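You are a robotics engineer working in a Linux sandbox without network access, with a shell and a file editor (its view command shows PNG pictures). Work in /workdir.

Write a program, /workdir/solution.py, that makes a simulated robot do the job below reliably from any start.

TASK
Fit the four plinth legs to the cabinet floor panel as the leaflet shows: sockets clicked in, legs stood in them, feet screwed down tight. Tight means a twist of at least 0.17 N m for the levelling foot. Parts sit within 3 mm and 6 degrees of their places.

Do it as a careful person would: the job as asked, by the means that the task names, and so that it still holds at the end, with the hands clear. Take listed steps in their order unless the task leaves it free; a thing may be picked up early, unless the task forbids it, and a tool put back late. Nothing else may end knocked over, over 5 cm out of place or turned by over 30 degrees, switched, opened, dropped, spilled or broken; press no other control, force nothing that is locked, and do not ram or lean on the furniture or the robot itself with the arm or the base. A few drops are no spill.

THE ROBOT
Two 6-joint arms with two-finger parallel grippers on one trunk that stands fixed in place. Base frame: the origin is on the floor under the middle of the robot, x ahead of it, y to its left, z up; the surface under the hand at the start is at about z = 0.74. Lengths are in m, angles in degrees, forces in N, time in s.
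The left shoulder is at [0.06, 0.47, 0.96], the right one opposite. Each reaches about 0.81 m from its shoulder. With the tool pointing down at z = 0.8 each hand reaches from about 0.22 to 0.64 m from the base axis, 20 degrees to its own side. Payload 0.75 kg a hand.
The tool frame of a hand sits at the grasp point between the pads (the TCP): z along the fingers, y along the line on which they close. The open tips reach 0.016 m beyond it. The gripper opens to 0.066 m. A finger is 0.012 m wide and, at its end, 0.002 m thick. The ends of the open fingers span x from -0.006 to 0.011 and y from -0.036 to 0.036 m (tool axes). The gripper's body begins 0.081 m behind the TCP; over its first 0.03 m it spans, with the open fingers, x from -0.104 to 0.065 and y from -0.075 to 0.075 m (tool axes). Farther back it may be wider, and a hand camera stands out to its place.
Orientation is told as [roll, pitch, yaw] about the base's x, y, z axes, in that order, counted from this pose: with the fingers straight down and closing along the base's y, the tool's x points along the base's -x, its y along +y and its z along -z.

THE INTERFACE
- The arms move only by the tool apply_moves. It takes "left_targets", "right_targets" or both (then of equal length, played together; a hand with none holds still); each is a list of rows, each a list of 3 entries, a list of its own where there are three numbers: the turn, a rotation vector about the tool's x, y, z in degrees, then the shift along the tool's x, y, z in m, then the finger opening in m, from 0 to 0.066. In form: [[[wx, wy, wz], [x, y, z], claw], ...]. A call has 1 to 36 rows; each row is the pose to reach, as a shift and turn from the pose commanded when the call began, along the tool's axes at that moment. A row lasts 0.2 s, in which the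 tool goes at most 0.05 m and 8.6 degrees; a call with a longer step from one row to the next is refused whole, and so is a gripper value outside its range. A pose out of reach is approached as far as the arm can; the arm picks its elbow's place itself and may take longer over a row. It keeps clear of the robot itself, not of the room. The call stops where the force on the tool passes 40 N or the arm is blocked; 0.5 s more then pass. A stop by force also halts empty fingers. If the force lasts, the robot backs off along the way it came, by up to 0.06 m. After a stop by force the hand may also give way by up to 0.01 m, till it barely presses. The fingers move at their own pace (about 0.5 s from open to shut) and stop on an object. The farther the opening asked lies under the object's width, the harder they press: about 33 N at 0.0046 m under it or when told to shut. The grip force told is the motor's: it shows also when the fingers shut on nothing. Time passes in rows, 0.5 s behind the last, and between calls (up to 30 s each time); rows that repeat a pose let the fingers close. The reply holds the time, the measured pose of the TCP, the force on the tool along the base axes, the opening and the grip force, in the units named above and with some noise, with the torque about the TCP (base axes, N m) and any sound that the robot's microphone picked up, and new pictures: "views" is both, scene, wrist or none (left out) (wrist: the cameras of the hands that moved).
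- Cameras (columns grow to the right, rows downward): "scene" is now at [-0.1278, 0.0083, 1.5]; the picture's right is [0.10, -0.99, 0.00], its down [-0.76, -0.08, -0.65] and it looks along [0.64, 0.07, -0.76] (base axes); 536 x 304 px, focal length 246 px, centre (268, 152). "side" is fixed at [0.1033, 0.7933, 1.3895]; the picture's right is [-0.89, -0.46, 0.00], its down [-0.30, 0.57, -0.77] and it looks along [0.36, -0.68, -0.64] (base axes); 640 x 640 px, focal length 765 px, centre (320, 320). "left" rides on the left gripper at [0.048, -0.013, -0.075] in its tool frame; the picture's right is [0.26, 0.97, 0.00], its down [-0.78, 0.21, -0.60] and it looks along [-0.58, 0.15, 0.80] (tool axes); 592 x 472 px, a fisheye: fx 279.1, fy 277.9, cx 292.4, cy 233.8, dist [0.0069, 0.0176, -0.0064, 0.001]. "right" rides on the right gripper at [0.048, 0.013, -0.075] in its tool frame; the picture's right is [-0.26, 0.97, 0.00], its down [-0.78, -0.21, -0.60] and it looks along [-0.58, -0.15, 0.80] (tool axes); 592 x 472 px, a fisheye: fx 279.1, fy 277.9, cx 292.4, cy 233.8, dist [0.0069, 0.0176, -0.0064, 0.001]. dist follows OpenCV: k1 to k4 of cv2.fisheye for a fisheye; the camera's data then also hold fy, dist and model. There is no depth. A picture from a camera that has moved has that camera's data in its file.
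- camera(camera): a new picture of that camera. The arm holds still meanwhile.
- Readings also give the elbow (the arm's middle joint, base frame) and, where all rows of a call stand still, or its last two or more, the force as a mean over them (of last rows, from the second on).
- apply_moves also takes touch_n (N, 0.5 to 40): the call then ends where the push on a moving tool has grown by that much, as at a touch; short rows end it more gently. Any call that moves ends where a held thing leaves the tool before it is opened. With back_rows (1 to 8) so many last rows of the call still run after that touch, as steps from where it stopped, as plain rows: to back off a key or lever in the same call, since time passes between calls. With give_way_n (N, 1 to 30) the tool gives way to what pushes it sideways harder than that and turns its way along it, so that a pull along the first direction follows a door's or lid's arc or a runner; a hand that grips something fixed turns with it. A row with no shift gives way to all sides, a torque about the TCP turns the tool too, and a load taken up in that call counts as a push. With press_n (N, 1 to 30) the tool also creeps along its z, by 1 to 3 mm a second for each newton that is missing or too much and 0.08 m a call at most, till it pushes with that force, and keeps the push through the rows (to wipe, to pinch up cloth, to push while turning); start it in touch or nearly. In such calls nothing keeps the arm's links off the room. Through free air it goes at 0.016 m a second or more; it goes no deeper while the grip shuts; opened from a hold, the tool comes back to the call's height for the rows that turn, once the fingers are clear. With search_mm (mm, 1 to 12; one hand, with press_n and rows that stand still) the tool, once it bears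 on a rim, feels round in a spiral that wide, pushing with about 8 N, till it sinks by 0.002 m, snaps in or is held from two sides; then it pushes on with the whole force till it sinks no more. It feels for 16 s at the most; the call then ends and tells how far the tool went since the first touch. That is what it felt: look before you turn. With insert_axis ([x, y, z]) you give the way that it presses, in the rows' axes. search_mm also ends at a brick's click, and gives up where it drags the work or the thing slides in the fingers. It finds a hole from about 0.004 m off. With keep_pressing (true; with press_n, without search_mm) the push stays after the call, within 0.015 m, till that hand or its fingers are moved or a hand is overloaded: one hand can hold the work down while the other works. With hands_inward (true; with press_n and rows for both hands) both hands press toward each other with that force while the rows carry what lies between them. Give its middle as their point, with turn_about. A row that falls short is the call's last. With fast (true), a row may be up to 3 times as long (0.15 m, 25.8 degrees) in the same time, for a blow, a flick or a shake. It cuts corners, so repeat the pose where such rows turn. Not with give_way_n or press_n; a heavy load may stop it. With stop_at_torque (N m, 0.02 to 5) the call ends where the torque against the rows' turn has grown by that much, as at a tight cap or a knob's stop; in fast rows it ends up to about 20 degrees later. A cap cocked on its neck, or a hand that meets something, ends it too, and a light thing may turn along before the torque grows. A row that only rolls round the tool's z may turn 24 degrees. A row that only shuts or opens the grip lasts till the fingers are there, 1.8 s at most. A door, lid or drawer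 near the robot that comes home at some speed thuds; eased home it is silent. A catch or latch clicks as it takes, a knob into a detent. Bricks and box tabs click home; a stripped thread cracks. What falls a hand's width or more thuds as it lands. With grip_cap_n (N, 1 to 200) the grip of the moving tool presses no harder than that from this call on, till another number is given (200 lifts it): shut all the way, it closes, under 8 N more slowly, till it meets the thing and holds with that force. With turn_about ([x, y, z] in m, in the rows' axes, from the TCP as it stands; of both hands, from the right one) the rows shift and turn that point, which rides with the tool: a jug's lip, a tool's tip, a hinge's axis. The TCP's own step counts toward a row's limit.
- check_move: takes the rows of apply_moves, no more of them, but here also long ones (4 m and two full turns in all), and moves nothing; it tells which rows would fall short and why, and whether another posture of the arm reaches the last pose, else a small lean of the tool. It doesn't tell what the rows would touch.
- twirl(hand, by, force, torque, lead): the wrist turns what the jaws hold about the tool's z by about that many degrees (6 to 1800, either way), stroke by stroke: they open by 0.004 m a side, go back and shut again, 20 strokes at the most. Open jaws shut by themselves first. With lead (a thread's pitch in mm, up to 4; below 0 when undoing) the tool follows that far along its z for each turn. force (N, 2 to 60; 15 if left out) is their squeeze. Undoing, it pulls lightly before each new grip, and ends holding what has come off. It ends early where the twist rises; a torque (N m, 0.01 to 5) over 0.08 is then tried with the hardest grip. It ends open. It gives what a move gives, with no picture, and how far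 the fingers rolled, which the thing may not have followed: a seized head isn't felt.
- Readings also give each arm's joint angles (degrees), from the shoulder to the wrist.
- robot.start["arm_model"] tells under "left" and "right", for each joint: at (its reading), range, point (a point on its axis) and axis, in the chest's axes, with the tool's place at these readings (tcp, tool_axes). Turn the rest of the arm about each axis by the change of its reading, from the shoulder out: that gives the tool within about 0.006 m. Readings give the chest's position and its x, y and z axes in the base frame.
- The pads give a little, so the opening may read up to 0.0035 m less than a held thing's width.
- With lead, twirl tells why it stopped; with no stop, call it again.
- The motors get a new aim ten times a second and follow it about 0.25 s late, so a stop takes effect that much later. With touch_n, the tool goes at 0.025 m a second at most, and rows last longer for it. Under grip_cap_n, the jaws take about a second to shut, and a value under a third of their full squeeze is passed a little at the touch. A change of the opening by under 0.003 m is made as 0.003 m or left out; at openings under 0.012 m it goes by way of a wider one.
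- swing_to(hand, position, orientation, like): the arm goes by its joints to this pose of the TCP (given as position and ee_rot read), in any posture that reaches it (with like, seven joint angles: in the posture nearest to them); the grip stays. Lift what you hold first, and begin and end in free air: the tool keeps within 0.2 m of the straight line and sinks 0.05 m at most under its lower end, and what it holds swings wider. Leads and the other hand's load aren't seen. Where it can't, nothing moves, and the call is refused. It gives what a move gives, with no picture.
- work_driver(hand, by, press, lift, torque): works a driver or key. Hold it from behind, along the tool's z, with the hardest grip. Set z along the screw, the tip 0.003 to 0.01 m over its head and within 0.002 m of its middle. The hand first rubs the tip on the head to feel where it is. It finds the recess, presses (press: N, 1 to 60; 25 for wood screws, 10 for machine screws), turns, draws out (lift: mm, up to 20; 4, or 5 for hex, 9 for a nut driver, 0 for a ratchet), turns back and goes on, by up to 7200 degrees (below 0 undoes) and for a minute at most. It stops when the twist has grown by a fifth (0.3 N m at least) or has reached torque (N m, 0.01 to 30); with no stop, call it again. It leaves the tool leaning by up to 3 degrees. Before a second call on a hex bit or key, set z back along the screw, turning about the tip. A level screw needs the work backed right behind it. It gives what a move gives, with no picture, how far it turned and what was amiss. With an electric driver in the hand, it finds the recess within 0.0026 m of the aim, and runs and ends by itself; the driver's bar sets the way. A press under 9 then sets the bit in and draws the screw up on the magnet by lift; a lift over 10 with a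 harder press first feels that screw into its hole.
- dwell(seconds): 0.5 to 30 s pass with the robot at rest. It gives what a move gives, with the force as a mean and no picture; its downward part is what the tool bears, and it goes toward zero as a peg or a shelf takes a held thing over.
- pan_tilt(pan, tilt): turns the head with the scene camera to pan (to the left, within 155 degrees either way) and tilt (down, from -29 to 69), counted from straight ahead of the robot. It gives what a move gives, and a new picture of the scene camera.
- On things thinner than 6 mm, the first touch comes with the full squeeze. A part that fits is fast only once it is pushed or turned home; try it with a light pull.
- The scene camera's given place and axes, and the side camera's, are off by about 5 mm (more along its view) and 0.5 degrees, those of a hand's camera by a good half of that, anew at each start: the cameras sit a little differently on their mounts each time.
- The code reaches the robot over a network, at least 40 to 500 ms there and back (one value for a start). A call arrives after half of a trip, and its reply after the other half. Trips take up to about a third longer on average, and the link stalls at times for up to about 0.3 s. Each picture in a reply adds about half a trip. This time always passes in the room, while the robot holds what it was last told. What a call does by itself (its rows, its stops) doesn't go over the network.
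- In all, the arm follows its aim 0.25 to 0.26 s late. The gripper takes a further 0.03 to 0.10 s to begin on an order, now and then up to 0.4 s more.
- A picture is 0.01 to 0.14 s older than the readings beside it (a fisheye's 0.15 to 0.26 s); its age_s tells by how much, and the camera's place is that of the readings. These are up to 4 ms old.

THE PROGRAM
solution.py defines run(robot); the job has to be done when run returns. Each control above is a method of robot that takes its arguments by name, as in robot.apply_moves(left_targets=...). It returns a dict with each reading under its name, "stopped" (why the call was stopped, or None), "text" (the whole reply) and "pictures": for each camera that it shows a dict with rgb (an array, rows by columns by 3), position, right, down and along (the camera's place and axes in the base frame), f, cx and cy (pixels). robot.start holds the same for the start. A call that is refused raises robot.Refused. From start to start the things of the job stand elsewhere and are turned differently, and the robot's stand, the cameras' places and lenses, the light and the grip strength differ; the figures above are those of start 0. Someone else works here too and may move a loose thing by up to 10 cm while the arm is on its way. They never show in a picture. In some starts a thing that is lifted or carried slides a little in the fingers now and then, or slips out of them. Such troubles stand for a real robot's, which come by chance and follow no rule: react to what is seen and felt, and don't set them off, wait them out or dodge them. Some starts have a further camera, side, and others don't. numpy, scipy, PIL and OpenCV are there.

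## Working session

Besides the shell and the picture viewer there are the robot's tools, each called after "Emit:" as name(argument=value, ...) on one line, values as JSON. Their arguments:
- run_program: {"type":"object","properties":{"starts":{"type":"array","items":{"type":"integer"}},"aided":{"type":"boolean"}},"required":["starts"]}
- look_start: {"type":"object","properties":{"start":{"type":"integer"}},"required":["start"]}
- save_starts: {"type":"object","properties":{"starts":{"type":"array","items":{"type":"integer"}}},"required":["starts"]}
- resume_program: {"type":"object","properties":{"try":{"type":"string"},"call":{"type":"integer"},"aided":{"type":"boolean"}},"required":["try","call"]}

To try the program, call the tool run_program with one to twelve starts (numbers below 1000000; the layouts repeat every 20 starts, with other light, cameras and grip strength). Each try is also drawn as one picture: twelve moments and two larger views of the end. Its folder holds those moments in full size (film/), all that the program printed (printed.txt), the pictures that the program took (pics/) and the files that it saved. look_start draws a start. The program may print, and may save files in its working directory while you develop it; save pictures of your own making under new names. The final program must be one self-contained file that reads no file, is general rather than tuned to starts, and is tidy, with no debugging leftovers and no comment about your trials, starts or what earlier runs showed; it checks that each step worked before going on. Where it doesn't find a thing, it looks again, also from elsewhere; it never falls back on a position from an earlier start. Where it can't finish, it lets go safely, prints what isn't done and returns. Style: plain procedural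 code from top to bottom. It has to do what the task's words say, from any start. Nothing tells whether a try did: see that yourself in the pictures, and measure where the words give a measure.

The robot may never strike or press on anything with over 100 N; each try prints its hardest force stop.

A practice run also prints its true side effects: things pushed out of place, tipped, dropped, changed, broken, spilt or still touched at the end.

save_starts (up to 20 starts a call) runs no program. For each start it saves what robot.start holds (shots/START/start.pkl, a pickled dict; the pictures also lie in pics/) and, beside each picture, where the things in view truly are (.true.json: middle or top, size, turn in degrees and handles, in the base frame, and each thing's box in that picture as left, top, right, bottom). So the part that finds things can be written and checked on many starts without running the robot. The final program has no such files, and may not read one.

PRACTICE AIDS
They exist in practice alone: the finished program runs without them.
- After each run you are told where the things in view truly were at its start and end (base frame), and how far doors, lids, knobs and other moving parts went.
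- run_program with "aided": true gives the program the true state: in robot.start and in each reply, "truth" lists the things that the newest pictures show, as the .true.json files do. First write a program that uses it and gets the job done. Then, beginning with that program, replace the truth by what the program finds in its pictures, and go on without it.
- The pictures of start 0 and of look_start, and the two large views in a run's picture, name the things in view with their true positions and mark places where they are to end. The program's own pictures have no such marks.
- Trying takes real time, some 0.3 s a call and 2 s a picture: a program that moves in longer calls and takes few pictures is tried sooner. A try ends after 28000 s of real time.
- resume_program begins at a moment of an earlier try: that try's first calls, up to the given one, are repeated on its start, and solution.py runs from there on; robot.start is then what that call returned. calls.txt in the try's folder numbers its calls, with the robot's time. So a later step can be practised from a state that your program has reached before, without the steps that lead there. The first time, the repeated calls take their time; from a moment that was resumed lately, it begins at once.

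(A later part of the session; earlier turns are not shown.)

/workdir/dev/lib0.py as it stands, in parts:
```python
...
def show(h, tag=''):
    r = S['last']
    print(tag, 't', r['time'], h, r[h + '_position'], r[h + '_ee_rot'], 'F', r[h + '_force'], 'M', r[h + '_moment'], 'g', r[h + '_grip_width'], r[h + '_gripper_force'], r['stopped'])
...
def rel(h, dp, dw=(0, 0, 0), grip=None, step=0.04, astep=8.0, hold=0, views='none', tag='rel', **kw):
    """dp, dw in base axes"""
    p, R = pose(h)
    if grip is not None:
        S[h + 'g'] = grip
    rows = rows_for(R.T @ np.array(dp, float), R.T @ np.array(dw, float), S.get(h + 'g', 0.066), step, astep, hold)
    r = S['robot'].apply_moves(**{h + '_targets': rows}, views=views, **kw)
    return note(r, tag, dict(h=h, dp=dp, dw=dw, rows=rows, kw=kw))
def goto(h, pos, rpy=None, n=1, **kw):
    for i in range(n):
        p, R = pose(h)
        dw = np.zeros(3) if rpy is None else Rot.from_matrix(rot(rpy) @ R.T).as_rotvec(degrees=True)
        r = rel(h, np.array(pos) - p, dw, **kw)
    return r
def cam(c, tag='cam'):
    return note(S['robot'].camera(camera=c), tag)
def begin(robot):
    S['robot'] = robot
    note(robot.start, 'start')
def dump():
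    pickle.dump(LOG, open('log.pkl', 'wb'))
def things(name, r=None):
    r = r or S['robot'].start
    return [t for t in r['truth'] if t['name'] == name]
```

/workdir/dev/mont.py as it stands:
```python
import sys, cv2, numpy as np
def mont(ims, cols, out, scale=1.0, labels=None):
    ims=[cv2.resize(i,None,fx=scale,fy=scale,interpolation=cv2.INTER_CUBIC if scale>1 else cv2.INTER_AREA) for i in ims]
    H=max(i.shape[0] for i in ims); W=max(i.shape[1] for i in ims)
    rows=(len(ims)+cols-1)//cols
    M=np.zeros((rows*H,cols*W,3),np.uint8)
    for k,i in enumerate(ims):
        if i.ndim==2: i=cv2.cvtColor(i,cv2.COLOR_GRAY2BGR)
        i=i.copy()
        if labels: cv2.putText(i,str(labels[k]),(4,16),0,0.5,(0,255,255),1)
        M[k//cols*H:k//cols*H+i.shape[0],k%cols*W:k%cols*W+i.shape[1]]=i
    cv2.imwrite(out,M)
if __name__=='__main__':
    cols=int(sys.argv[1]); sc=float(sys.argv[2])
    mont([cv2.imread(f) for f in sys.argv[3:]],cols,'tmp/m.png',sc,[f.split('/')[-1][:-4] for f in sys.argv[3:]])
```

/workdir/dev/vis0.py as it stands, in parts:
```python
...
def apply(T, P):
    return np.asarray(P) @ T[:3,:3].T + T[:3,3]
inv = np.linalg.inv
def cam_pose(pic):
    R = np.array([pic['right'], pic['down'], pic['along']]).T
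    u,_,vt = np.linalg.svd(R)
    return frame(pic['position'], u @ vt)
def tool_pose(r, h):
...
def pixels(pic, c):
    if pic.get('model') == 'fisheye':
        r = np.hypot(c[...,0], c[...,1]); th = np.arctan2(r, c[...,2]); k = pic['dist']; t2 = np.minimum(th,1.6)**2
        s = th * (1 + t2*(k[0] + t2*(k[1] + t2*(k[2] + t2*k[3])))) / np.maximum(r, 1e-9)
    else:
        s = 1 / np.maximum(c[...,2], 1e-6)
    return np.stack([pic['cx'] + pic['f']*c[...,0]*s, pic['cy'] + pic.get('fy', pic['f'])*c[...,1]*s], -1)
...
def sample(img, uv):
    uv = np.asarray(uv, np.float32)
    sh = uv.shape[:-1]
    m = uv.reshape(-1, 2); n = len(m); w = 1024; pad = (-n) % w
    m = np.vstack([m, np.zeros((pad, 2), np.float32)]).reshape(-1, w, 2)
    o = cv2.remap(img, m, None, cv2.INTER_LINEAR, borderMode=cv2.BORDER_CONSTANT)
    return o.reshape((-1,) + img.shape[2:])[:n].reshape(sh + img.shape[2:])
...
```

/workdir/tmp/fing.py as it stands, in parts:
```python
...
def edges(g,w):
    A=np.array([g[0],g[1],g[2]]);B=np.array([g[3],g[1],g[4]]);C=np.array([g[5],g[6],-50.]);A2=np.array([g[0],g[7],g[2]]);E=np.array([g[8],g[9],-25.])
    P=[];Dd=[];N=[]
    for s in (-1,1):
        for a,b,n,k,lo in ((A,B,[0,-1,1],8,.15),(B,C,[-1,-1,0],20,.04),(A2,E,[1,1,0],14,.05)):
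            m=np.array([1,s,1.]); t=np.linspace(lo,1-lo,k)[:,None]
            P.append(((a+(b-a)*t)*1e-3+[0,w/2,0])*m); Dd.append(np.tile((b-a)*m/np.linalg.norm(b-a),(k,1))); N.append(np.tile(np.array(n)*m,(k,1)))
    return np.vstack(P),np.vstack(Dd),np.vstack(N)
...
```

```bash
cd /workdir; cat > dev/e5.py <<'E'
def tp(tag):
    r = cam('scene')
    print(tag, [(t['centre'], t['yaw']) for t in r['truth'] if 'panel' in t['name']])
def run(robot):
    begin(robot)
    P = things('cabinet floor panel')[0]
    c = np.array(P['centre'][:2]); yaw = P['yaw'] + 90
    goto('right', [0.30, -0.42, 0.97], [0, 0, 0])
    h = 'left'
    goto(h, [c[0] - 0.16, c[1], 0.83], [0, 0, 0], grip=0.02)
    goto(h, [c[0] - 0.16, c[1], 0.768], [0, 0, 0], hold=3); show(h)
    for k in range(7):
        rel(h, [0.015, 0, 0], step=0.003); show(h, 'push')
    tp('pushed')
    rel(h, [-0.05, 0, 0]); rel(h, [0, 0, 0.1])
    goto(h, [c[0], c[1] + 0.0, 0.85], [0, 0, 0], grip=0.02)
    goto(h, [c[0], c[1] + 0.0, 0.79], [0, 0, 0], hold=2); show(h)
    r = rel(h, [0, 0, -0.03], touch_n=4); show(h)
    for k in range(4):
        r = rel(h, [-0.025, 0, 0], step=0.005, hold=2, press_n=20); show(h, 'dragged')
        tp(k)
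    rel(h, [0.03, 0, 0.1]); show(h)
    dump()
E
cat dev/lib0.py dev/e5.py > solution.py
```

```text
(no output)
```

Emit:
run_program(starts=[3], aided=true)

```text
start 3: the program ran to its end; ended at 39 s after 25 calls; force stops 0; side effects: none; picture: runs/008_start3/film.png
truly, at the start (base frame, m): cabinet floor panel middle [0.463, 0.045, 0.749], turned -94.0 degrees; plinth leg middle [0.553, 0.471, 0.796], turned -78.0 degrees; plinth leg middle [0.59, -0.283, 0.796], turned -83.0 degrees; plinth leg middle [0.569, 0.391, 0.796], turned -78.0 degrees; plinth leg middle [0.6, -0.364, 0.796], turned -83.0 degrees; leg socket middle [0.386, 0.436, 0.776], turned -78.0 degrees; levelling foot middle [0.469, 0.453, 0.764], turned -78.0 degrees; leg socket middle [0.421, -0.303, 0.776], turned -83.0 degrees; levelling foot middle [0.506, -0.293, 0.764], turned -83.0 degrees; leg socket middle [0.403, 0.355, 0.776], turned -78.0 degrees; levelling foot middle [0.486, 0.373, 0.764], turned -78.0 degrees; leg socket middle [0.431, -0.384, 0.776], turned -83.0 degrees; levelling foot middle [0.515, -0.374, 0.764], turned -83.0 degrees; parts rack middle [0.478, 0.413, 0.754], turned -78.0 degrees; parts rack middle [0.51, -0.333, 0.754], turned -83.0 degrees
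truly, at the end (base frame, m): cabinet floor panel middle [0.519, 0.037, 0.749], turned -92.0 degrees; plinth leg middle [0.553, 0.471, 0.796], turned -78.0 degrees; plinth leg middle [0.59, -0.283, 0.796], turned -83.0 degrees; plinth leg middle [0.569, 0.391, 0.796], turned -78.0 degrees; plinth leg middle [0.6, -0.364, 0.796], turned -83.0 degrees; leg socket middle [0.386, 0.436, 0.776], turned -78.0 degrees; levelling foot middle [0.469, 0.453, 0.764], turned -78.0 degrees; leg socket middle [0.421, -0.303, 0.776], turned -83.0 degrees; levelling foot middle [0.506, -0.293, 0.764], turned -83.0 degrees; leg socket middle [0.403, 0.355, 0.776], turned -78.0 degrees; levelling foot middle [0.486, 0.373, 0.764], turned -78.0 degrees; leg socket middle [0.431, -0.384, 0.776], turned -83.0 degrees; levelling foot middle [0.515, -0.374, 0.764], turned -83.0 degrees; parts rack middle [0.51, -0.333, 0.754], turned -83.0 degrees; parts rack middle [0.478, 0.413, 0.754], turned -78.0 degrees; leaflet middle [0.818, 0.082, 0.873], turned -98.0 degrees
 t 6.9 left [0.3069, 0.0408, 0.7729] [-0.7, -0.6, 0.1] F [-0.6, -0.7, 0.3] M [0.02, 0.02, -0.05] g 0.02 0.0 None
push t 8.6 left [0.3167, 0.0425, 0.7679] [-0.2, -0.3, 0.4] F [-2.0, 3.1, 0.3] M [-0.01, 0.0, 0.02] g 0.02 0.1 None
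push t 10.4 left [0.3263, 0.0425, 0.768] [0.1, 0.2, 0.1] F [-5.5, 4.9, 3.9] M [0.03, -0.05, 0.1] g 0.0208 1.7 None
push t 12.1 left [0.3312, 0.0353, 0.7688] [0.0, 0.7, -0.7] F [-9.2, 5.5, 8.5] M [0.16, 0.06, 0.14] g 0.0204 1.3 None
push t 14.1 left [0.3416, 0.031, 0.7697] [-0.4, 0.7, -1.3] F [-9.1, 3.1, 3.8] M [-0.02, -0.03, 0.16] g 0.02 0.0 None
push t 15.8 left [0.3561, 0.0289, 0.771] [-0.6, 0.7, -1.3] F [-9.9, 2.9, 5.3] M [-0.01, -0.01, 0.15] g 0.02 0.0 None
push t 17.5 left [0.3699, 0.028, 0.7718] [-0.6, 0.7, -1.4] F [-9.6, 2.5, 6.9] M [0.03, 0.02, 0.17] g 0.02 0.0 None
push t 19.4 left [0.3853, 0.0271, 0.7721] [-0.7, 0.7, -1.5] F [-10.5, 3.2, 6.7] M [0.0, -0.01, 0.11] g 0.02 0.0 None
pushed [([0.521, 0.037, 0.749], -92.0)]
 t 25.2 left [0.466, 0.0418, 0.7951] [-0.8, -0.3, 0.3] F [0.4, -0.6, 1.0] M [0.01, 0.01, 0.06] g 0.02 0.0 None
 t 27.1 left [0.4665, 0.0411, 0.7772] [-1.0, -0.5, 0.2] F [1.5, -1.2, 2.9] M [-0.09, 0.03, -0.02] g 0.02 0.0 stopped in row 1 (left hand): the force on the tool changed by as much as was asked; the commanded pose now lies on the row's line, as far along as the tool got
dragged t 29.3 left [0.4662, 0.0431, 0.777] [-3.1, -3.5, 1.3] F [2.7, 0.3, 16.9] M [0.24, 0.07, -0.1] g 0.0204 0.6 None
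0 [([0.521, 0.037, 0.749], -92.0)]
dragged t 31.9 left [0.4584, 0.0456, 0.7773] [-4.4, -5.1, 2.4] F [10.6, -2.1, 19.2] M [0.25, -0.02, -0.13] g 0.02 0.0 None
1 [([0.521, 0.037, 0.749], -92.0)]
dragged t 34.4 left [0.4403, 0.0477, 0.7773] [-4.8, -5.5, 2.8] F [12.4, -2.6, 21.2] M [0.3, -0.03, -0.18] g 0.02 0.0 None
2 [([0.52, 0.037, 0.749], -92.0)]
dragged t 37.0 left [0.4162, 0.0478, 0.7772] [-4.7, -5.4, 2.9] F [12.9, -1.2, 22.5] M [0.31, 0.01, -0.14] g 0.02 0.6 None
3 [([0.52, 0.037, 0.749], -92.0)]
 t 38.7 left [0.4014, 0.0386, 0.8254] [0.1, -0.1, 0.4] F [-0.6, 0.8, -0.9] M [-0.01, 0.0, 0.03] g 0.02 0.0 None
```

```bash
cd /workdir; cut -c1-200 runs/008_start3/printed.txt | head -9
```

```text
 t 6.9 left [0.3069, 0.0408, 0.7729] [-0.7, -0.6, 0.1] F [-0.6, -0.7, 0.3] M [0.02, 0.02, -0.05] g 0.02 0.0 None
push t 8.6 left [0.3167, 0.0425, 0.7679] [-0.2, -0.3, 0.4] F [-2.0, 3.1, 0.3] M [-0.01, 0.0, 0.02] g 0.02 0.1 None
push t 10.4 left [0.3263, 0.0425, 0.768] [0.1, 0.2, 0.1] F [-5.5, 4.9, 3.9] M [0.03, -0.05, 0.1] g 0.0208 1.7 None
push t 12.1 left [0.3312, 0.0353, 0.7688] [0.0, 0.7, -0.7] F [-9.2, 5.5, 8.5] M [0.16, 0.06, 0.14] g 0.0204 1.3 None
push t 14.1 left [0.3416, 0.031, 0.7697] [-0.4, 0.7, -1.3] F [-9.1, 3.1, 3.8] M [-0.02, -0.03, 0.16] g 0.02 0.0 None
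push t 15.8 left [0.3561, 0.0289, 0.771] [-0.6, 0.7, -1.3] F [-9.9, 2.9, 5.3] M [-0.01, -0.01, 0.15] g 0.02 0.0 None
push t 17.5 left [0.3699, 0.028, 0.7718] [-0.6, 0.7, -1.4] F [-9.6, 2.5, 6.9] M [0.03, 0.02, 0.17] g 0.02 0.0 None
push t 19.4 left [0.3853, 0.0271, 0.7721] [-0.7, 0.7, -1.5] F [-10.5, 3.2, 6.7] M [0.0, -0.01, 0.11] g 0.02 0.0 None
pushed [([0.521, 0.037, 0.749], -92.0)]
```

```bash
cd /workdir; cat > tmp/col.py <<'E'
import sys; sys.path.insert(0,'dev')
from vis0 import *
def truth(s):
    t={}
    for c in ['scene','left','right','side']:
        for x in json.load(open(f'shots/{s}/pics/000_{c}.true.json'))['things']: t[(x['name'],tuple(x['centre']))]=x
    return list(t.values())
if __name__=='__main__':
  for cam in ('scene','left','right'):
    rows=[]
    for s in range(20):
        r=pickle.load(open(f'shots/{s}/start.pkl','rb')); pic=r['pictures'][cam]; im=pic['rgb'].astype(np.float32)
        R,G,B=im[...,0],im[...,1],im[...,2]
        m=(R>60)&(B<0.62*R)&(G>0.55*R)&(G<0.9*R)
        tab=np.median(im[m],0)
        T=truth(s); C=inv(cam_pose(pic))
        def col(P,q):
            c=sample(im,pixels(pic,apply(C,np.array(P))))/tab[0]; c=c[c.sum(1)>0.03]
            if len(c)==0: return np.full(3,np.nan)
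            o=np.argsort(c[:,2]); return c[o[int(q*(len(c)-1))]]
        p=[t for t in T if 'panel' in t['name']][0]
        g=[[p['centre'][0]+a,p['centre'][1]+b,0.758] for a in (-.09,-.05,0.06) for b in (-.1,0,.1,.12)]
        rows.append(np.r_[tab[0],tab[1:]/tab[0],col(g,0.8),col([t['centre'][:2]+[0.783] for t in T if 'foot' in t['name']],0.5),col([t['centre'][:2]+[0.81] for t in T if 'plinth' in t['name']],0.8)])
    rows=np.array(rows); print(cam,'table R,g,b | panel | foot | leg')
    for q in (0,10,50,90,100): print('  ',np.nanpercentile(rows,q,axis=0).round(2))
E
python3 tmp/col.py; python3 dev/mont.py 5 0.62 shots/{1,2,4,5,6,7,8,10,11,12,13,14,15,16,17}/pics/000_left.png
```

```text
scene table R,g,b | panel | foot | leg
   [144.     0.73   0.46   1.24   1.18   1.09   0.22   0.18   0.15   0.48   0.47   0.45]
   [149.7    0.74   0.46   1.3    1.23   1.13   0.29   0.26   0.23   0.57   0.53   0.5 ]
   [170.5    0.76   0.48   1.4    1.36   1.25   0.31   0.3    0.27   0.66   0.62   0.59]
   [189.     0.79   0.52   1.47   1.42   1.37   0.35   0.32   0.32   0.71   0.68   0.68]
   [205.     0.81   0.56   1.52   1.54   1.51   0.39   0.38   0.37   0.79   0.7    0.72]
left table R,g,b | panel | foot | leg
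   [139.     0.74   0.47   1.11   1.09   1.02   0.2    0.16   0.13   0.26   0.26   0.26]
   [156.5    0.75   0.47   1.18   1.16   1.08   0.25   0.22   0.2    0.3    0.29   0.28]
   [175.5    0.77   0.51   1.31   1.26   1.19   0.32   0.3    0.3    0.56   0.53   0.5 ]
   [207.7    0.79   0.54   1.45   1.42   1.32   0.76   0.63   0.45   0.63   0.6    0.56]
   [216.     0.8    0.57   1.5    1.46   1.41   1.     0.79   0.53   0.88   0.66   0.66]
right table R,g,b | panel | foot | leg
   [130.     0.73   0.45   1.09   1.06   0.99   0.2    0.18   0.14   0.17   0.17   0.15]
   [152.7    0.74   0.46   1.18   1.11   1.01   0.21   0.2    0.17   0.22   0.2    0.18]
   [183.     0.77   0.49   1.24   1.23   1.15   0.28   0.26   0.24   0.31   0.29   0.27]
   [201.4    0.8    0.54   1.39   1.35   1.24   0.56   0.44   0.39   0.55   0.49   0.41]
   [209.     0.81   0.57   1.4    1.36   1.32   0.9    0.66   0.41   0.99   0.75   0.52]
```

View /workdir/tmp/m.png

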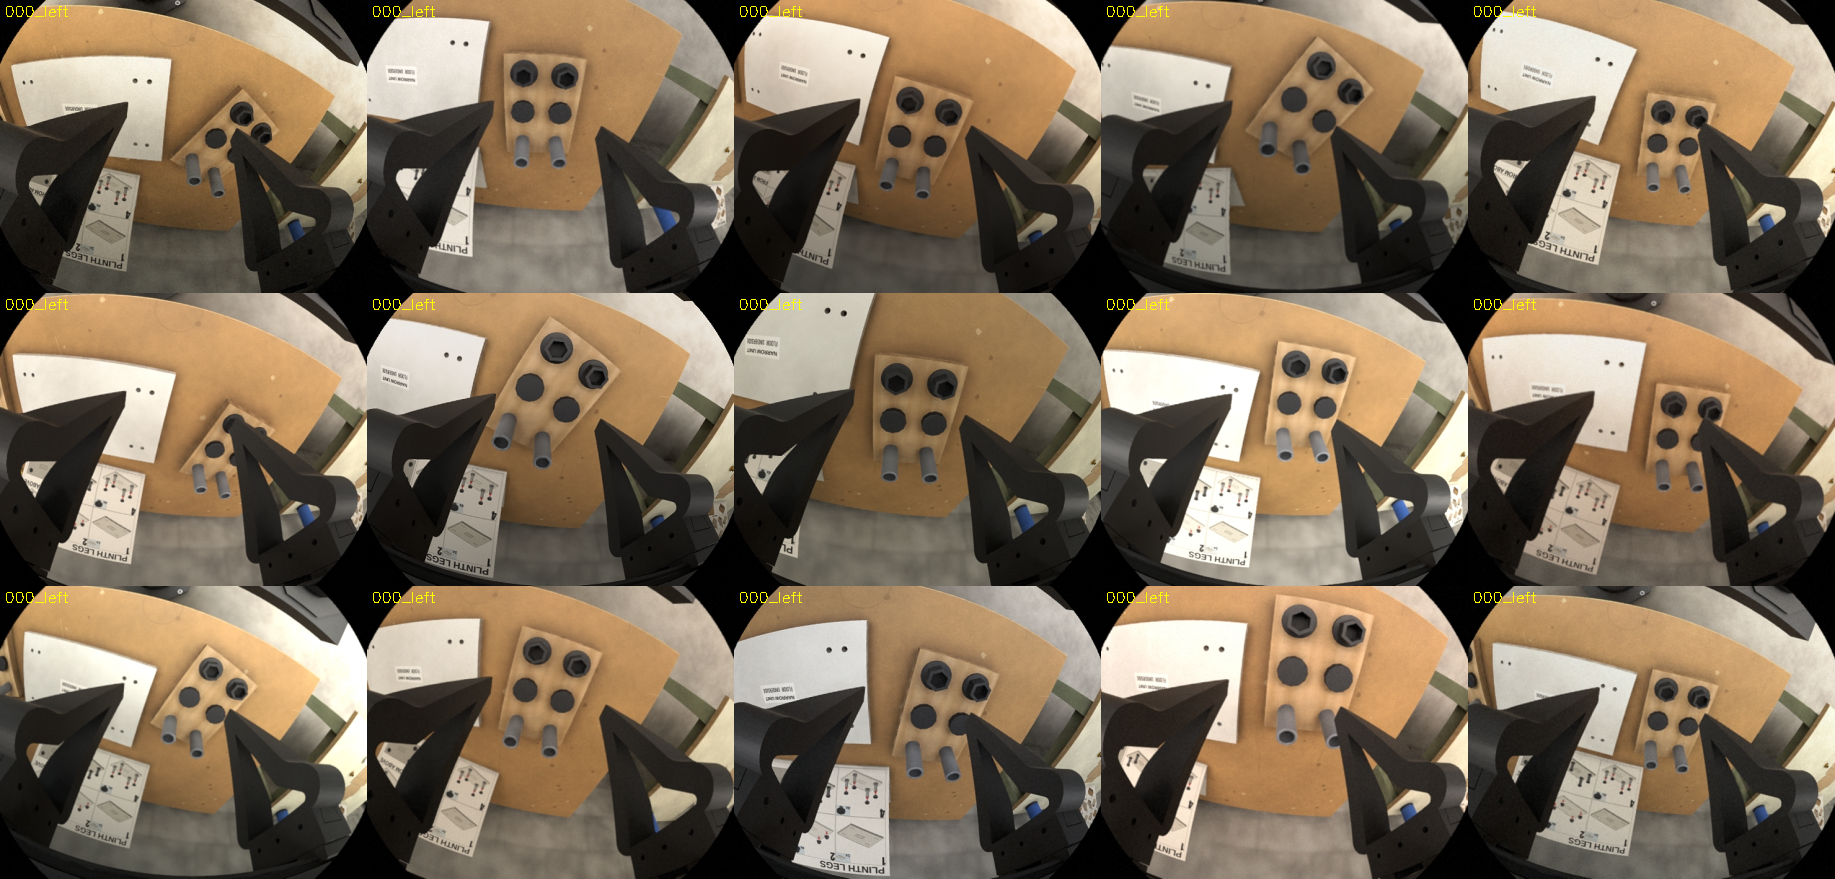

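```bash
cd /workdir; cat > dev/a_head.py <<'E'
"""Fit the four plinth legs to the cabinet floor panel: sockets, then legs, then feet.

Poses are 4x4 matrices in the base frame, lengths are in m and angles in degrees.
A thing's own frame has z up and x along the rack or across the panel.
"""
import math

import cv2
import numpy as np
from scipy.optimize import least_squares
from scipy.spatial import ConvexHull
from scipy.spatial.transform import Rotation

inv = np.linalg.inv
norm = np.linalg.norm


# ---------------------------------------------------------------- poses

def pose(shift=(0, 0, 0), turn=(0, 0, 0)):
    result = np.eye(4)
    result[:3, :3] = Rotation.from_rotvec(np.array(turn, float), degrees=True).as_matrix()
    result[:3, 3] = shift
    return result


def flat(x, y, z, yaw=0.0):
    return pose((x, y, z), (0, 0, yaw))


def turn_about(point, turn):
    return pose(point, turn) @ pose(-np.asarray(point))


def carry(frame, points):
    return np.asarray(points) @ frame[:3, :3].T + frame[:3, 3]


def turn_of(frame):
    return Rotation.from_matrix(frame[:3, :3]).as_rotvec(degrees=True)


def yaw_of(frame):
    """Heading of a frame, taken from its y axis."""
    return math.degrees(math.atan2(-frame[0, 1], frame[1, 1]))


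def lean_of(frame):
    return math.degrees(math.acos(min(1.0, frame[2, 2])))


def wrap(angle, period):
    return (angle + period / 2) % period - period / 2


def polygon(sides, radius, phase=0.0):
    angles = np.radians(phase + np.arange(sides) * 360 / sides)
    return radius * np.stack([np.cos(angles), np.sin(angles)], 1)


def rectangle(half_x, half_y):
    return np.array([(half_x, half_y), (-half_x, half_y), (-half_x, -half_y), (half_x, -half_y)])


# ---------------------------------------------------------------- the kit and the robot

TABLE_Z = 0.74
PANEL_Z = TABLE_Z + 0.018
RACK_Z = TABLE_Z + 0.028
PANEL_HALF = (0.1325, 0.21)
RACK_HALF = (0.125, 0.082)
CORNER = (0.082, 0.155)
HOLES = [(sx * CORNER[0], sy * CORNER[1] + dy) for sx in (-1, 1) for sy in (-1, 1) for dy in (-0.015, 0.015)]
RACK_ROWS = {"socket": (-0.085, 0.0), "foot": (0.0, -0.022), "leg": (0.085, -0.024)}
RACK_COLUMN = 0.041

# Each kind is a list of upright prisms (outline, bottom, top) and a list of openings (outline, height).
PRISMS = {
    "panel": [(rectangle(*PANEL_HALF), -0.018, 0.0)],
    "socket": [(polygon(48, 0.028), 0.0, 0.005), (polygon(6, 0.0215), 0.005, 0.028)],
    "leg": [(polygon(48, 0.017), 0.024, 0.105)],
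    "foot": [(polygon(12, 0.026, 15), 0.022, 0.037)],
}
OPENINGS = {
    "panel": [(polygon(16, 0.00525) + hole, 0.0) for hole in HOLES],
    "socket": [(polygon(6, 0.016), 0.028)],
    "leg": [(polygon(32, 0.0125), 0.105)],
    "foot": [],
}

HANDS = ("left", "right")
SIDE = {"left": 1, "right": -1}
DOWN = pose(turn=(0, 180, 0))
WRIST = (0.0, 0.0, -0.2)
OPEN = 0.066

# A finger in tool axes, in mm, with y counted outward from its pad.
FINGER_EDGES = [((9.1, 0, 16), (-0.7, 0, 16), (0, -1, 1)),
                ((-0.7, 0, 16), (-25, 6.8, -51.1), (-1, -1, 0)),
                ((9.1, 2.1, 16), (17.6, 20.3, -26.1), (1, 1, 0))]
FINGER_HULLS = [[(-0.7, 0, 16), (9.1, 0, 16), (-0.7, 2.1, 16), (9.1, 2.1, 16), (26, 0, -65), (26, 37, -65),
                 (-30, 8, -65), (-30, 37, -65), (-12, 0, -65)],
                [(x, y, z) for x, z in ((20, -42), (33, -48), (40, -60), (40, -85), (-30, -85), (-30, -65)) for y in (0, 38)]]
E
cat > dev/b_vision.py <<'E'


# ---------------------------------------------------------------- pictures

def pixels(view, points):
    """Where points, given in the camera's frame, show in the picture."""
    x, y, z = np.moveaxis(points, -1, 0)
    if view.get("model") == "fisheye":
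        radius = np.maximum(np.hypot(x, y), 1e-9)
        angle = np.arctan2(radius, z)
        scale = angle * np.polyval([*view["dist"][::-1], 1], np.minimum(angle, 1.5) ** 2) / radius
    else:
        scale = 1 / np.maximum(z, 1e-6)
    return np.stack([view["cx"] + view["f"] * x * scale, view["cy"] + view.get("fy", view["f"]) * y * scale], -1)


def fisheye_rays(view, spots):
    x, y = (spots[..., 0] - view["cx"]) / view["f"], (spots[..., 1] - view["cy"]) / view["fy"]
    bent = np.maximum(np.hypot(x, y), 1e-9)
    angle = bent
    for _ in range(6):
        angle = bent / np.polyval([*view["dist"][::-1], 1], angle ** 2)
    return np.stack([x * np.sin(angle) / bent, y * np.sin(angle) / bent, np.cos(angle)], -1)


def sample(image, spots):
    """Image values at pixel positions of any shape; 0 outside the image."""
    listed = np.clip(spots.reshape(-1, 2), -10, 5000).astype(np.float32)
    padded = np.vstack([listed, np.zeros((-len(listed) % 512 or 512, 2), np.float32)]).reshape(-1, 512, 2)
    values = cv2.remap(image, padded, None, cv2.INTER_LINEAR)
    return values.reshape(-1, *image.shape[2:])[:len(listed)].reshape(spots.shape[:-1] + image.shape[2:])


def ramp(values, low, high):
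    return np.clip((values - low) / (high - low), 0, 1)


def stated_pose(picture):
    stated = pose(picture["position"])
    stated[:3, :3] = Rotation.from_matrix(np.array([picture[axis] for axis in ("right", "down", "along")]).T).as_matrix()
    return stated


def make_view(picture, blockers=()):
    """A picture with its colours scaled by the table's, and with what is known to block the sight."""
    rgb = picture["rgb"].astype(np.float32)
    red, green, blue = np.moveaxis(rgb, -1, 0)
    wooden = (red > 60) & (blue < 0.64 * red) & (green > 0.55 * red) & (green < 0.9 * red)
    table = np.median(rgb[wooden], 0) if wooden.sum() > 500 else np.array([180, 139, 90])
    image = (rgb / table * (1.0, 0.77, 0.5)).astype(np.float32)
    red, _, blue = np.moveaxis(cv2.GaussianBlur(image, (0, 0), 0.7), -1, 0)
    warm = ramp((red - blue) / (red + 0.05), 0.2, 0.32)
    colours = {"wood": warm * ramp(red, 0.35, 0.5),
               "white": (1 - warm) * ramp(red, 0.7, 0.9),
               "dark": 1 - ramp(red, 0.4, 0.55),
               "grey": (1 - warm) * ramp(red, 0.25, 0.38) * (1 - ramp(red, 0.8, 1.0))}
    colours["ground"] = np.maximum(colours["wood"], colours["white"])
    view = dict(picture, image=image, blockers=list(blockers))
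    clear = np.ones(red.shape, np.float32)
    if view.get("model") == "fisheye":
        spots = np.moveaxis(np.mgrid[1.5:red.shape[1]:4, 1.5:red.shape[0]:4], 0, -1).swapaxes(0, 1)
        rays = fisheye_rays(view, spots)
        free = ~hidden(rays.reshape(-1, 3), view["blockers"]).reshape(spots.shape[:2]) & (rays[..., 2] > 0.53)
        clear = cv2.resize(free.astype(np.float32), red.shape[::-1])
    view["colours"] = {name: ((2 * share - 1) * clear).astype(np.float32) for name, share in colours.items()}
    view["clear"] = clear
    return view


# ---------------------------------------------------------------- shapes as a camera sees them

def hull(points, margin):
    """The planes round a convex body, moved outward by the margin."""
    planes = np.unique(ConvexHull(points).equations.round(7), axis=0)
    return planes - (0, 0, 0, margin)


def prism_hull(outline, bottom, top, margin):
    outline = outline[::max(1, len(outline) // 24)]
    return hull([(x, y, z) for x, y in outline for z in (bottom, top)], margin)


OUTER_HULLS = {kind: [prism_hull(*prism, 0.0008) for prism in prisms] for kind, prisms in PRISMS.items()}
INNER_HULLS = {kind: [prism_hull(*prism, -0.0003) for prism in prisms] for kind, prisms in PRISMS.items()}


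def finger_hulls(opening):
    return [hull((np.array(points) / 1000 + (0, opening / 2, 0)) * (1, side, 1), 0.0008)
            for points in FINGER_HULLS for side in (-1, 1)]


def placed(hulls, frame):
    return [planes @ inv(frame) for planes in hulls]


def hidden(points, hulls):
    """Which points, given in the camera's frame, lie behind or within one of the bodies."""
    result = np.zeros(len(points), bool)
    for planes in hulls:
        slope = points @ planes[:, :3].T
        crossing = -planes[:, 3] / np.where(np.abs(slope) < 1e-12, 1e-12, slope)
        enter = np.where(slope < 0, crossing, 0).max(1)
        leave = np.where(slope >= 0, crossing, 1).min(1)
        result |= np.maximum(enter, 0) < np.minimum(leave, 1)
    return result


def along_edge(start, end, outward, channel, sign, spacing):
    """Rows of: point, direction, outward direction, colour channel, sign of the outward step in it."""
    start, end = np.array(start, float), np.array(end, float)
    length = norm(end - start)
    count = max(1, round(length / spacing))
    rows = np.tile(np.r_[start, (end - start) / length, outward, channel, sign], (count, 1))
    rows[:, :3] += (np.arange(count)[:, None] + 0.5) / count * (end - start)
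    return rows


def edges_of(kind, eye):
    """The edges of one thing that show from the eye, in the thing's frame."""
    channel, sign, spacing = (2, -1, 0.004) if kind == "panel" else (0, 1, 0.0025)
    found = []
    for index, (outline, bottom, top) in enumerate(PRISMS[kind]):
        ends = np.roll(outline, -1, 0)
        normals = (ends - outline)[:, ::-1] * (1, -1)
        facing = ((eye[:2] - outline) * normals).sum(1) > 0
        rows = []
        for i, (a, b) in enumerate(zip(outline, ends)):
            outward = (*normals[i] / norm(normals[i]), 0)
            upper, lower = (top, bottom) if eye[2] > top else (bottom, top)
            rows.append(along_edge((*a, upper), (*b, upper), outward, channel, -1 if facing[i] else sign, spacing))
            if facing[i] and kind != "panel":
                rows.append(along_edge((*a, lower), (*b, lower), outward, channel, sign, spacing))
            if facing[i] != facing[i - 1] and kind != "panel":
                rows.append(along_edge((*a, bottom), (*a, top), (*a / norm(a), 0), channel, sign, spacing))
        rows = np.vstack(rows)
        others = placed([planes for k, planes in enumerate(INNER_HULLS[kind]) if k != index], pose(-eye))
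        found.append(rows[~hidden(rows[:, :3] - eye, others)])
    for outline, height in OPENINGS[kind]:
        for a, b in zip(outline, np.roll(outline, -1, 0)):
            inward = (b - a)[::-1] * (-1, 1) / norm(b - a)
            found.append(along_edge((*a, height), (*b, height), (*inward, 0), channel, -1, spacing))
    return np.vstack(found)


def group_edges(group, eye):
    """The edges of a group, a list of (kind, pose), that show from the eye."""
    found = []
    for index, (kind, frame) in enumerate(group):
        rows = edges_of(kind, carry(inv(frame), eye))
        rows[:, :9] = (rows[:, :9].reshape(-1, 3) @ frame[:3, :3].T).reshape(-1, 9)
        rows[:, :3] += frame[:3, 3]
        others = [planes for k, (other, place) in enumerate(group) if k != index and other != "panel"
                  for planes in placed(OUTER_HULLS[other], pose(-eye) @ place)]
        found.append(rows[~hidden(rows[:, :3] - eye, others)])
    return np.vstack(found)


def finger_edges(opening):
    rows = []
    for side in (-1, 1):
        for start, end, outward in FINGER_EDGES:
            a, b = ((np.array(point) / 1000 + (0, opening / 2, 0)) * (1, side, 1) for point in (start, end))
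            rows.append(along_edge(a, b, np.array(outward) * (1, side, 1), 0, 1, norm(b - a) / 16)[2:-2])
    return np.vstack(rows)


# ---------------------------------------------------------------- fine fit to edges

def match_edges(view, rows, frame, reach, blockers):
    """For each visible edge point: the nearest like step in the picture, within reach (pixels)."""
    points = carry(frame, rows[:, :3])
    spots = pixels(view, points)
    height, width = view["clear"].shape
    visible = ((spots > 4) & (spots < (width - 5, height - 5))).all(1) & (points[:, 2] > 0.53 * norm(points, axis=1))
    visible &= ~hidden(points, blockers)
    rows, spots = rows[visible], spots[visible]
    tangent = pixels(view, carry(frame, rows[:, :3] + 1e-4 * rows[:, 3:6])) - spots
    tangent /= np.maximum(norm(tangent, axis=1, keepdims=True), 1e-12)
    normal = tangent[:, ::-1] * (1, -1)
    outward = pixels(view, carry(frame, rows[:, :3] + 1e-4 * rows[:, 6:9])) - spots
    normal *= np.where((outward * normal).sum(1) < 0, -1, 1)[:, None]
    offsets = np.arange(-reach - 1.5, reach + 1.6, 0.5)
    lines = spots[:, None] + offsets[:, None] * normal[:, None]
    profile = sum(sample(view["image"], lines + k * tangent[:, None]) for k in (-1, 0, 1)) / 3
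    profile = profile[np.arange(len(rows)), :, rows[:, 9].astype(int)]
    step = (profile[:, 4:] - profile[:, :-4]) * rows[:, 10:11]
    contrast = step / (profile[:, 4:] + profile[:, :-4] + 0.3)
    before, peak, after, offsets = step[:, :-2], step[:, 1:-1], step[:, 2:], offsets[3:-3]
    merit = np.minimum(contrast[:, 1:-1], 0.2) * np.exp(-(offsets / reach) ** 2)
    merit *= (peak >= before) & (peak > after) & (contrast[:, 1:-1] > 0.03)
    if blockers:
        merit *= sample(view["clear"], lines[:, 3:-3]) > 0.3
    best = np.arange(len(rows)), merit.argmax(1)
    bend = np.minimum(before[best] - 2 * peak[best] + after[best], -1e-9)
    found = offsets[best[1]] + 0.25 * np.clip((before[best] - after[best]) / bend, -1, 1)
    weight = np.where(merit[best] > 0, ramp(contrast[:, 1:-1][best], 0.02, 0.1), 0)
    return rows, spots + found[:, None] * normal, normal, weight


def fit_edges(view, edges, place, spread, reaches, blockers=None):
    """Find the numbers x, expected within +-spread, for which the edges at place(x) match the picture.

    edges(eye) lists the edges and place(x) is their pose in the camera's frame. Returns x, how many
    edge points match and what share of the visible ones that is.
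    """
    blockers = view["blockers"] if blockers is None else blockers
    spread = np.array(spread, float)
    x = np.zeros(len(spread))
    for reach in reaches:
        frame = place(x * spread)
        rows, targets, normal, weight = match_edges(view, edges(inv(frame)[:3, 3]), frame, reach, blockers)
        if (weight > 0).sum() < 8:
            return x * spread, 0, 0.0
        tolerance = max(0.5, reach / 4)

        def misfit(values):
            return ((pixels(view, carry(place(values * spread), rows[:, :3])) - targets) * normal).sum(1)

        for _ in range(4):
            error = misfit(x)
            slope = np.stack([(misfit(x + nudge) - error) / 0.01 for nudge in np.eye(len(x)) * 0.01], 1)
            trust = weight / (1 + (error / tolerance) ** 2) / (1.5 * tolerance) ** 2
            x = x - np.linalg.solve(slope.T @ (slope * trust[:, None]) + np.eye(len(x)), slope.T @ (trust * error) + x)
    matched = int(((weight > 0) & (np.abs(misfit(x)) < 1.0)).sum())
    trace_fit(view, rows, targets, weight, misfit(x), place(x * spread))  # DEV
    return x * spread, matched, matched / len(rows)


# ---------------------------------------------------------------- coarse search by colour

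def colour_probes(group, eye):
    """Points on and round a group, with the colour that each should show: {(colour, z): [(x, y, weight)]}."""
    listed = []
    for kind, frame in group:
        if kind == "panel":
            for colour, margin, z in (("white", -0.009, 0.0), ("wood", 0.012, -0.018)):
                corners = rectangle(PANEL_HALF[0] + margin, PANEL_HALF[1] + margin)
                rim = [a + (b - a) * t for a, b in zip(corners, np.roll(corners, -1, 0)) for t in np.arange(12) / 12]
                listed += [(colour, carry(frame, (x, y, z)), 1.0) for x, y in rim]
            continue
        if kind == "leg":
            inner = [("grey", (x, y, z)) for z in (0.035, 0.06, 0.085) for x, y in polygon(4, 0.009)]
            outer = [(x, y, z) for z in (0.025, 0.06, 0.1) for x, y in polygon(8, 0.026)]
        else:
            radius, z = (0.022, 0.004) if kind == "socket" else (0.019, 0.033)
            inner = [("dark", (x, y, z)) for x, y in np.vstack([polygon(9, radius), polygon(3, 0.008)])]
            outer = [(x, y, z - 0.003) for x, y in polygon(16, radius + 0.014)]
        listed += [(colour, carry(frame, point), 1.0) for colour, point in inner]
        listed += [("ground", carry(frame, point), 1.0) for point in outer]
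    bodies = [planes for kind, frame in group if kind != "panel"
              for planes in placed(OUTER_HULLS[kind], pose(-eye) @ frame)]
    covered = hidden(np.array([point - eye for _, point, _ in listed]) * 1.5, bodies)
    probes = {}
    for (colour, point, weight), behind in zip(listed, covered):
        if colour in ("dark", "grey") or not behind:
            probes.setdefault((colour, round(point[2], 3)), []).append((point[0], point[1], weight))
    return probes


def search(view, camera, group, guess, span, turn, cell=0.003):
    """The best place for a group within span (x, y) and turn of the guess.

    Returns the place, the score there (1 is a full match, 0 none) and the share of it that is in sight.
    """
    probes = colour_probes(group, carry(inv(guess), camera[:3, 3]))
    radius = max(math.hypot(x, y) for points in probes.values() for x, y, _ in points)
    border = int(radius / cell) + 2
    nx, ny = (int(half / cell) + 1 for half in span)
    grid = np.moveaxis(np.mgrid[-nx - border:nx + border + 1, -ny - border:ny + border + 1, 0:1], 0, -1)[:, :, 0] * cell
    maps = {}
    for colour, z in probes:
        spots = pixels(view, carry(inv(camera), grid + guess[:3, 3] + (0, 0, z)))
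        maps[colour, z] = cv2.blur(sample(view["colours"][colour], spots), (3, 3))
    total = sum(weight for points in probes.values() for _, _, weight in points)
    steps = int(turn / math.degrees(2 * cell / radius))
    best, best_score = guess, -1.0
    for yaw in yaw_of(guess) + np.linspace(-turn, turn, 2 * steps + 1) * (steps > 0):
        score = np.zeros((2 * nx + 1, 2 * ny + 1), np.float32)
        rotation = flat(0, 0, 0, yaw)[:2, :2]
        for key, points in probes.items():
            for x, y, weight in points:
                i, j = np.rint(rotation @ (x, y) / cell).astype(int) + border
                score += weight * maps[key][i:i + 2 * nx + 1, j:j + 2 * ny + 1]
        i, j = np.unravel_index(score.argmax(), score.shape)
        if score[i, j] / total > best_score:
            best_score = float(score[i, j] / total)
            best = flat(*guess[:3, 3] + ((i - nx) * cell, (j - ny) * cell, 0), yaw)
    points = np.array([(x, y, z) for (_, z), listed in probes.items() for x, y, _ in listed])
    return best, best_score, float(sample(view["clear"], pixels(view, carry(inv(camera) @ best, points))).mean())
E
cat > dev/t_off.py <<'E'
import pickle, json, sys, time
np.set_printoptions(precision=4, suppress=True, linewidth=220)
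sys.path.insert(0, '/workdir/dev')
from mont import mont
FITS = []
def trace_fit(view, rows, targets, weight, err, frame):
    FITS.append((view, rows, targets, weight, err, frame))
def draw(fits, zoom=2, box=None, gamma=0.6, mask=False):
    view = fits[0][0]
    im = (255 * (view['rgb'][..., ::-1] / 255.) ** gamma).astype(np.uint8)
    if mask: im[..., 2] = np.where(view['clear'] < 0.5, np.minimum(im[..., 2].astype(int) + 50, 255), im[..., 2])
    im = cv2.resize(im, None, fx=zoom, fy=zoom, interpolation=cv2.INTER_CUBIC)
    for view, rows, targets, weight, err, frame in fits:
        for q, w, e in zip(pixels(view, carry(frame, rows[:, :3])), weight, err):
            cv2.circle(im, tuple(int(v) for v in ((q + 0.5) * zoom - 0.5) * 16), 14, (255, 0, 0) if w == 0 else (0, 255, 0) if abs(e) < 1 else (0, 0, 255), -1, cv2.LINE_AA, 4)
    if box: im = im[box[1] * zoom:box[3] * zoom, box[0] * zoom:box[2] * zoom]
    return im
def read_pose(r, h):
    T = pose(r[h + '_position']); T[:3, :3] = Rotation.from_euler('xyz', r[h + '_ee_rot'], degrees=True).as_matrix() @ DOWN[:3, :3]
    return T
def truth(s):
    t = {}
    for c in ['scene', 'left', 'right', 'side']:
        for x in json.load(open(f'/workdir/shots/{s}/pics/000_{c}.true.json'))['things']: t[(x['name'], tuple(x['centre']))] = x
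    return list(t.values())
RACK = [(k, flat(x, s * RACK_COLUMN, z)) for k, (x, z) in RACK_ROWS.items() for s in (-1, 1)]
def fit_mount(pic, r, h):
    M = inv(read_pose(r, h)) @ stated_pose(pic)
    place = lambda x: inv(pose(x[:3]) @ M @ pose(turn=x[3:]))
    x, n, q = fit_edges(make_view(pic), lambda eye: finger_edges(r[h + '_grip_width']), place, [0.003] * 3 + [0.3] * 3, (24, 16, 8, 4, 2), [])
    return inv(place(x)), x, n, q
E
cat > dev/off.sh <<'E'
#!/bin/bash
cd /workdir; cat dev/a_head.py dev/b_vision.py dev/t_off.py $1 > tmp/_off.py; shift; python3 tmp/_off.py "$@"
E
chmod +x dev/off.sh; cat > tmp/t1.py <<'E'
for s in range(20):
    r = pickle.load(open(f'shots/{s}/start.pkl', 'rb')); T = truth(s)
    out = f'{s} '
    for h in HANDS:
        pic = r['pictures'][h]; t0 = time.time()
        M, x, n, q = fit_mount(pic, r, h)
        out += f' | {h[0]} fing {q:.2f}'
        if h == 'left':
            view = make_view(pic, placed(finger_hulls(OPEN), inv(M))); C = read_pose(r, h) @ M
            g, sc, vis = search(view, C, RACK, flat(0.5, 0.4, RACK_Z), (0.15, 0.15), 45)
            k = [t for t in T if 'rack' in t['name'] and t['centre'][1] > 0][0]
            out += f' rack {sc:.2f}/{vis:.2f} d {np.round((g[:2,3]-k["centre"][:2])*1e3)} {yaw_of(g)-k["yaw"]-90:.0f} {time.time()-t0:.1f}s'
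    pic = r['pictures']['scene']; view = make_view(pic); C = stated_pose(pic); t0 = time.time()
    g, sc, vis = search(view, C, [('panel', np.eye(4))], flat(0.5, 0, PANEL_Z), (0.25, 0.35), 45, 0.004)
    k = [t for t in T if 'panel' in t['name']][0]
    out += f' | scene panel {sc:.2f} d {np.round((g[:2,3]-k["centre"][:2])*1e3)} {yaw_of(g)-k["yaw"]-90:.0f}'
    for sd in (1, -1):
        g, sc, vis = search(view, C, RACK, flat(0.5, sd * 0.38, RACK_Z), (0.25, 0.3), 45, 0.004)
        k = [t for t in T if 'rack' in t['name'] and t['centre'][1] * sd > 0]
        out += f' rack {sc:.2f} ' + (f'd {np.round((g[:2,3]-k[0]["centre"][:2])*1e3)} {yaw_of(g)-k[0]["yaw"]-90:.0f}' if k else '')
    print(out, f'{time.time()-t0:.1f}s')
E
dev/off.sh tmp/t1.py
```

```text
0  | l fing 0.96 rack 0.84/0.91 d [ 8. -3.] 1 0.1s | r fing 0.93 | scene panel 0.49 d [19. 15.] 3 rack 0.83 d [19. 19.] 2 rack 0.88 d [20.  8.] -2 0.1s
1  | l fing 0.93 rack 0.77/0.86 d [ -2. -11.] -1 0.1s | r fing 1.00 | scene panel 0.53 d [3. 2.] -0 rack 0.64 d [10.  3.] 0 rack 0.67  0.2s
2  | l fing 0.97 rack 0.91/1.00 d [-17. -19.] 3 0.1s | r fing 0.93 | scene panel 0.63 d [-10.  -5.] -1 rack 0.82 d [ -9. -11.] -0 rack 0.81  0.1s
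3  | l fing 0.96 rack 0.83/0.92 d [-32. -10.] 4 0.1s | r fing 0.93 | scene panel 0.73 d [1. 7.] -1 rack 0.83 d [-2.  7.] -1 rack 0.80 d [-10.   9.] 0 0.1s
4  | l fing 1.00 rack 0.91/1.00 d [11. 24.] -3 0.1s | r fing 0.94 | scene panel 0.60 d [-17.  17.] -0 rack 0.89 d [-8. 16.] 0 rack 0.84 d [-14.  14.] -2 0.2s
5  | l fing 0.96 rack 0.90/0.99 d [-1.  3.] 2 0.1s | r fing 0.99 | scene panel 0.59 d [0. 8.] -1 rack 0.82 d [ 4. 11.] 0 rack 0.91 d [9. 4.] 0 0.1s
6  | l fing 0.92 rack 0.93/0.96 d [7. 3.] 1 0.1s | r fing 1.00 | scene panel 0.71 d [16.  9.] 1 rack 0.80 d [3. 9.] 0 rack 0.82 d [13.  7.] 2 0.1s
7  | l fing 0.79 rack 0.66/0.74 d [-29.  -6.] 3 0.1s | r fing 0.97 | scene panel 0.63 d [-14.   3.] 0 rack 0.46 d [-9. -5.] -1 rack 0.70  0.1s
8  | l fing 0.97 rack 0.93/1.00 d [ 4. -2.] 0 0.1s | r fing 0.99 | scene panel 0.68 d [-4.  6.] -2 rack 0.83 d [-3.  4.] 0 rack 0.50 d [-10.   8.] 1 0.2s
9  | l fing 0.97 rack 0.96/1.00 d [ -1. -12.] 0 0.1s | r fing 1.00 | scene panel 0.59 d [0. 3.] -1 rack 0.82 d [0. 3.] -1 rack 0.78 d [-8.  5.] 0 0.2s
10  | l fing 0.97 rack 0.93/1.00 d [-11. -24.] -2 0.1s | r fing 1.00 | scene panel 0.69 d [ 5. 11.] -1 rack 0.83 d [5. 9.] 1 rack 0.85 d [-4.  5.] 1 0.1s
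11  | l fing 1.00 rack 0.92/0.99 d [-15. -17.] 4 0.1s | r fing 1.00 | scene panel 0.44 d [2. 1.] -0 rack 0.83 d [ 3. -5.] -0 rack 0.56 d [12.  1.] 0 0.1s
12  | l fing 0.99 rack 0.84/0.87 d [15.  3.] -2 0.1s | r fing 1.00 | scene panel 0.62 d [-3.  8.] 0 rack 0.71 d [ 4. 10.] 1 rack 0.79 d [1. 6.] 1 0.2s
13  | l fing 1.00 rack 0.90/0.98 d [9. 5.] -6 0.1s | r fing 1.00 | scene panel 0.68 d [-2.  3.] -0 rack 0.87 d [-6. -1.] 0 rack 0.77 d [-2.  4.] -1 0.2s
14  | l fing 1.00 rack 0.93/1.00 d [2. 4.] -2 0.1s | r fing 0.96 | scene panel 0.48 d [-3. -1.] -1 rack 0.90 d [13.  4.] 1 rack 0.65 d [ 1. -3.] 1 0.1s
15  | l fing 0.99 rack 0.90/0.94 d [ -4. -14.] 2 0.1s | r fing 0.90 | scene panel 0.62 d [-5.  7.] 1 rack 0.77 d [-14.   2.] 2 rack 0.86 d [-9. 11.] -0 0.1s
16  | l fing 0.97 rack 0.83/0.96 d [-7.  8.] -2 0.1s | r fing 0.92 | scene panel 0.58 d [ 2. 12.] -2 rack 0.86 d [ 7. 10.] 0 rack 0.84 d [ 7. 13.] 0 0.1s
17  | l fing 0.97 rack 0.96/0.99 d [ 8. -1.] -1 0.1s | r fing 0.88 | scene panel 0.53 d [-8.  5.] -0 rack 0.87 d [1. 5.] -0 rack 0.92  0.1s
18  | l fing 0.96 rack 0.71/0.80 d [20.  9.] -2 0.1s | r fing 0.96 | scene panel 0.73 d [-11.  -3.] -1 rack 0.80 d [-7. -9.] -2 rack 0.87  0.1s
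19  | l fing 0.90 rack 0.63/1.00 d [-13.  -4.] 2 0.1s | r fing 0.99 | scene panel 0.73 d [2. 2.] 0 rack 0.83 d [-1.  4.] 2 rack 0.47  0.1s
```

```bash
cd /workdir; cat > tmp/t2.py <<'E'
L = pickle.load(open('runs/004_start0/log.pkl', 'rb'))
r0 = L[0][2]; h = 'left'
M, x, n, q = fit_mount(r0['pictures'][h], r0, h); print(x, q)
shots = []
for tag, a, r in L:
    if 'left_position' in r: last = r
    if tag == 'cam' and 'left' in r['pictures']: shots.append((r['pictures']['left'], last))
parts = {'socket': flat(0.371, 0.407, 0.768, -17), 'foot': flat(0.452, 0.382, 0.746, -17), 'leg': flat(0.534, 0.357, 0.744, -17)}
def one(k, kind):
    pic, r = shots[k]; C = read_pose(r, h) @ M
    view = make_view(pic, placed(finger_hulls(r[h + '_grip_width']), inv(M)))
    g, sc, vis = search(view, C, [(kind, np.eye(4))], parts[kind], (0.02, 0.02), 0, 0.0015)
    place = lambda x: inv(C) @ g @ pose(x[:3], x[3:])
    x, n, q = fit_edges(view, lambda eye: group_edges([(kind, np.eye(4))], eye), place, [0.003, .003, .004, 2, 2, 4], (10, 6, 3, 2, 2))
    return g, sc, x, n, q
if __name__ == '__main__':
    ims = []
    for k, kind in ((0, 'socket'), (1, 'socket'), (2, 'socket'), (5, 'foot'), (6, 'foot'), (7, 'foot'), (10, 'leg'), (11, 'leg'), (12, 'leg')):
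        g, sc, x, n, q = one(k, kind)
        print(kind, round(sc, 2), ((g @ pose(x[:3]))[:3, 3] - parts[kind][:3, 3]) * 1e3, x[3:], n, round(q, 2))
        if k not in (0, 5, 10): ims.append(draw(FITS[-1:], 3, (190, 105, 390, 305), mask=True))
    mont(ims, 3, 'tmp/m.png')
E
dev/off.sh tmp/t2.py
```

```text
[ 0.0005  0.0022  0.0016 -0.0601  0.3217  0.0671] 0.9583333333333334
socket 0.99 [ 1.2215 -0.6222 -3.4684] [ 0.7317 -0.2198 -0.8408] 120 0.67
socket 0.93 [ 1.7579 -1.5882 -1.7345] [ 0.951  -0.6445 -0.9585] 112 0.64
socket 0.71 [ 1.5963  0.7348 -1.07  ] [ 0.7287 -0.545  -0.5483] 90 0.7
foot 0.96 [ 0.5106 -1.1331 -4.3961] [-0.3837  0.2062  2.7715] 57 0.62
foot 0.93 [ 0.9292 -2.0581 -3.2692] [-0.5124  0.9731  1.226 ] 45 0.49
foot 0.84 [ 1.6494 -1.6741 -2.3333] [-0.2032 -0.2666  2.6841] 38 0.49
leg 0.82 [-7.8744  3.3149 -0.1647] [ 0.8897 -0.2643 -0.0563] 25 0.16
leg 0.89 [-1.115  -0.7469 -3.5798] [ 1.3076 -1.8293 -0.039 ] 111 0.69
leg 0.8 [-0.96   -1.318  -1.6568] [-0.5859 -1.9346 -0.0131] 76 0.58
```

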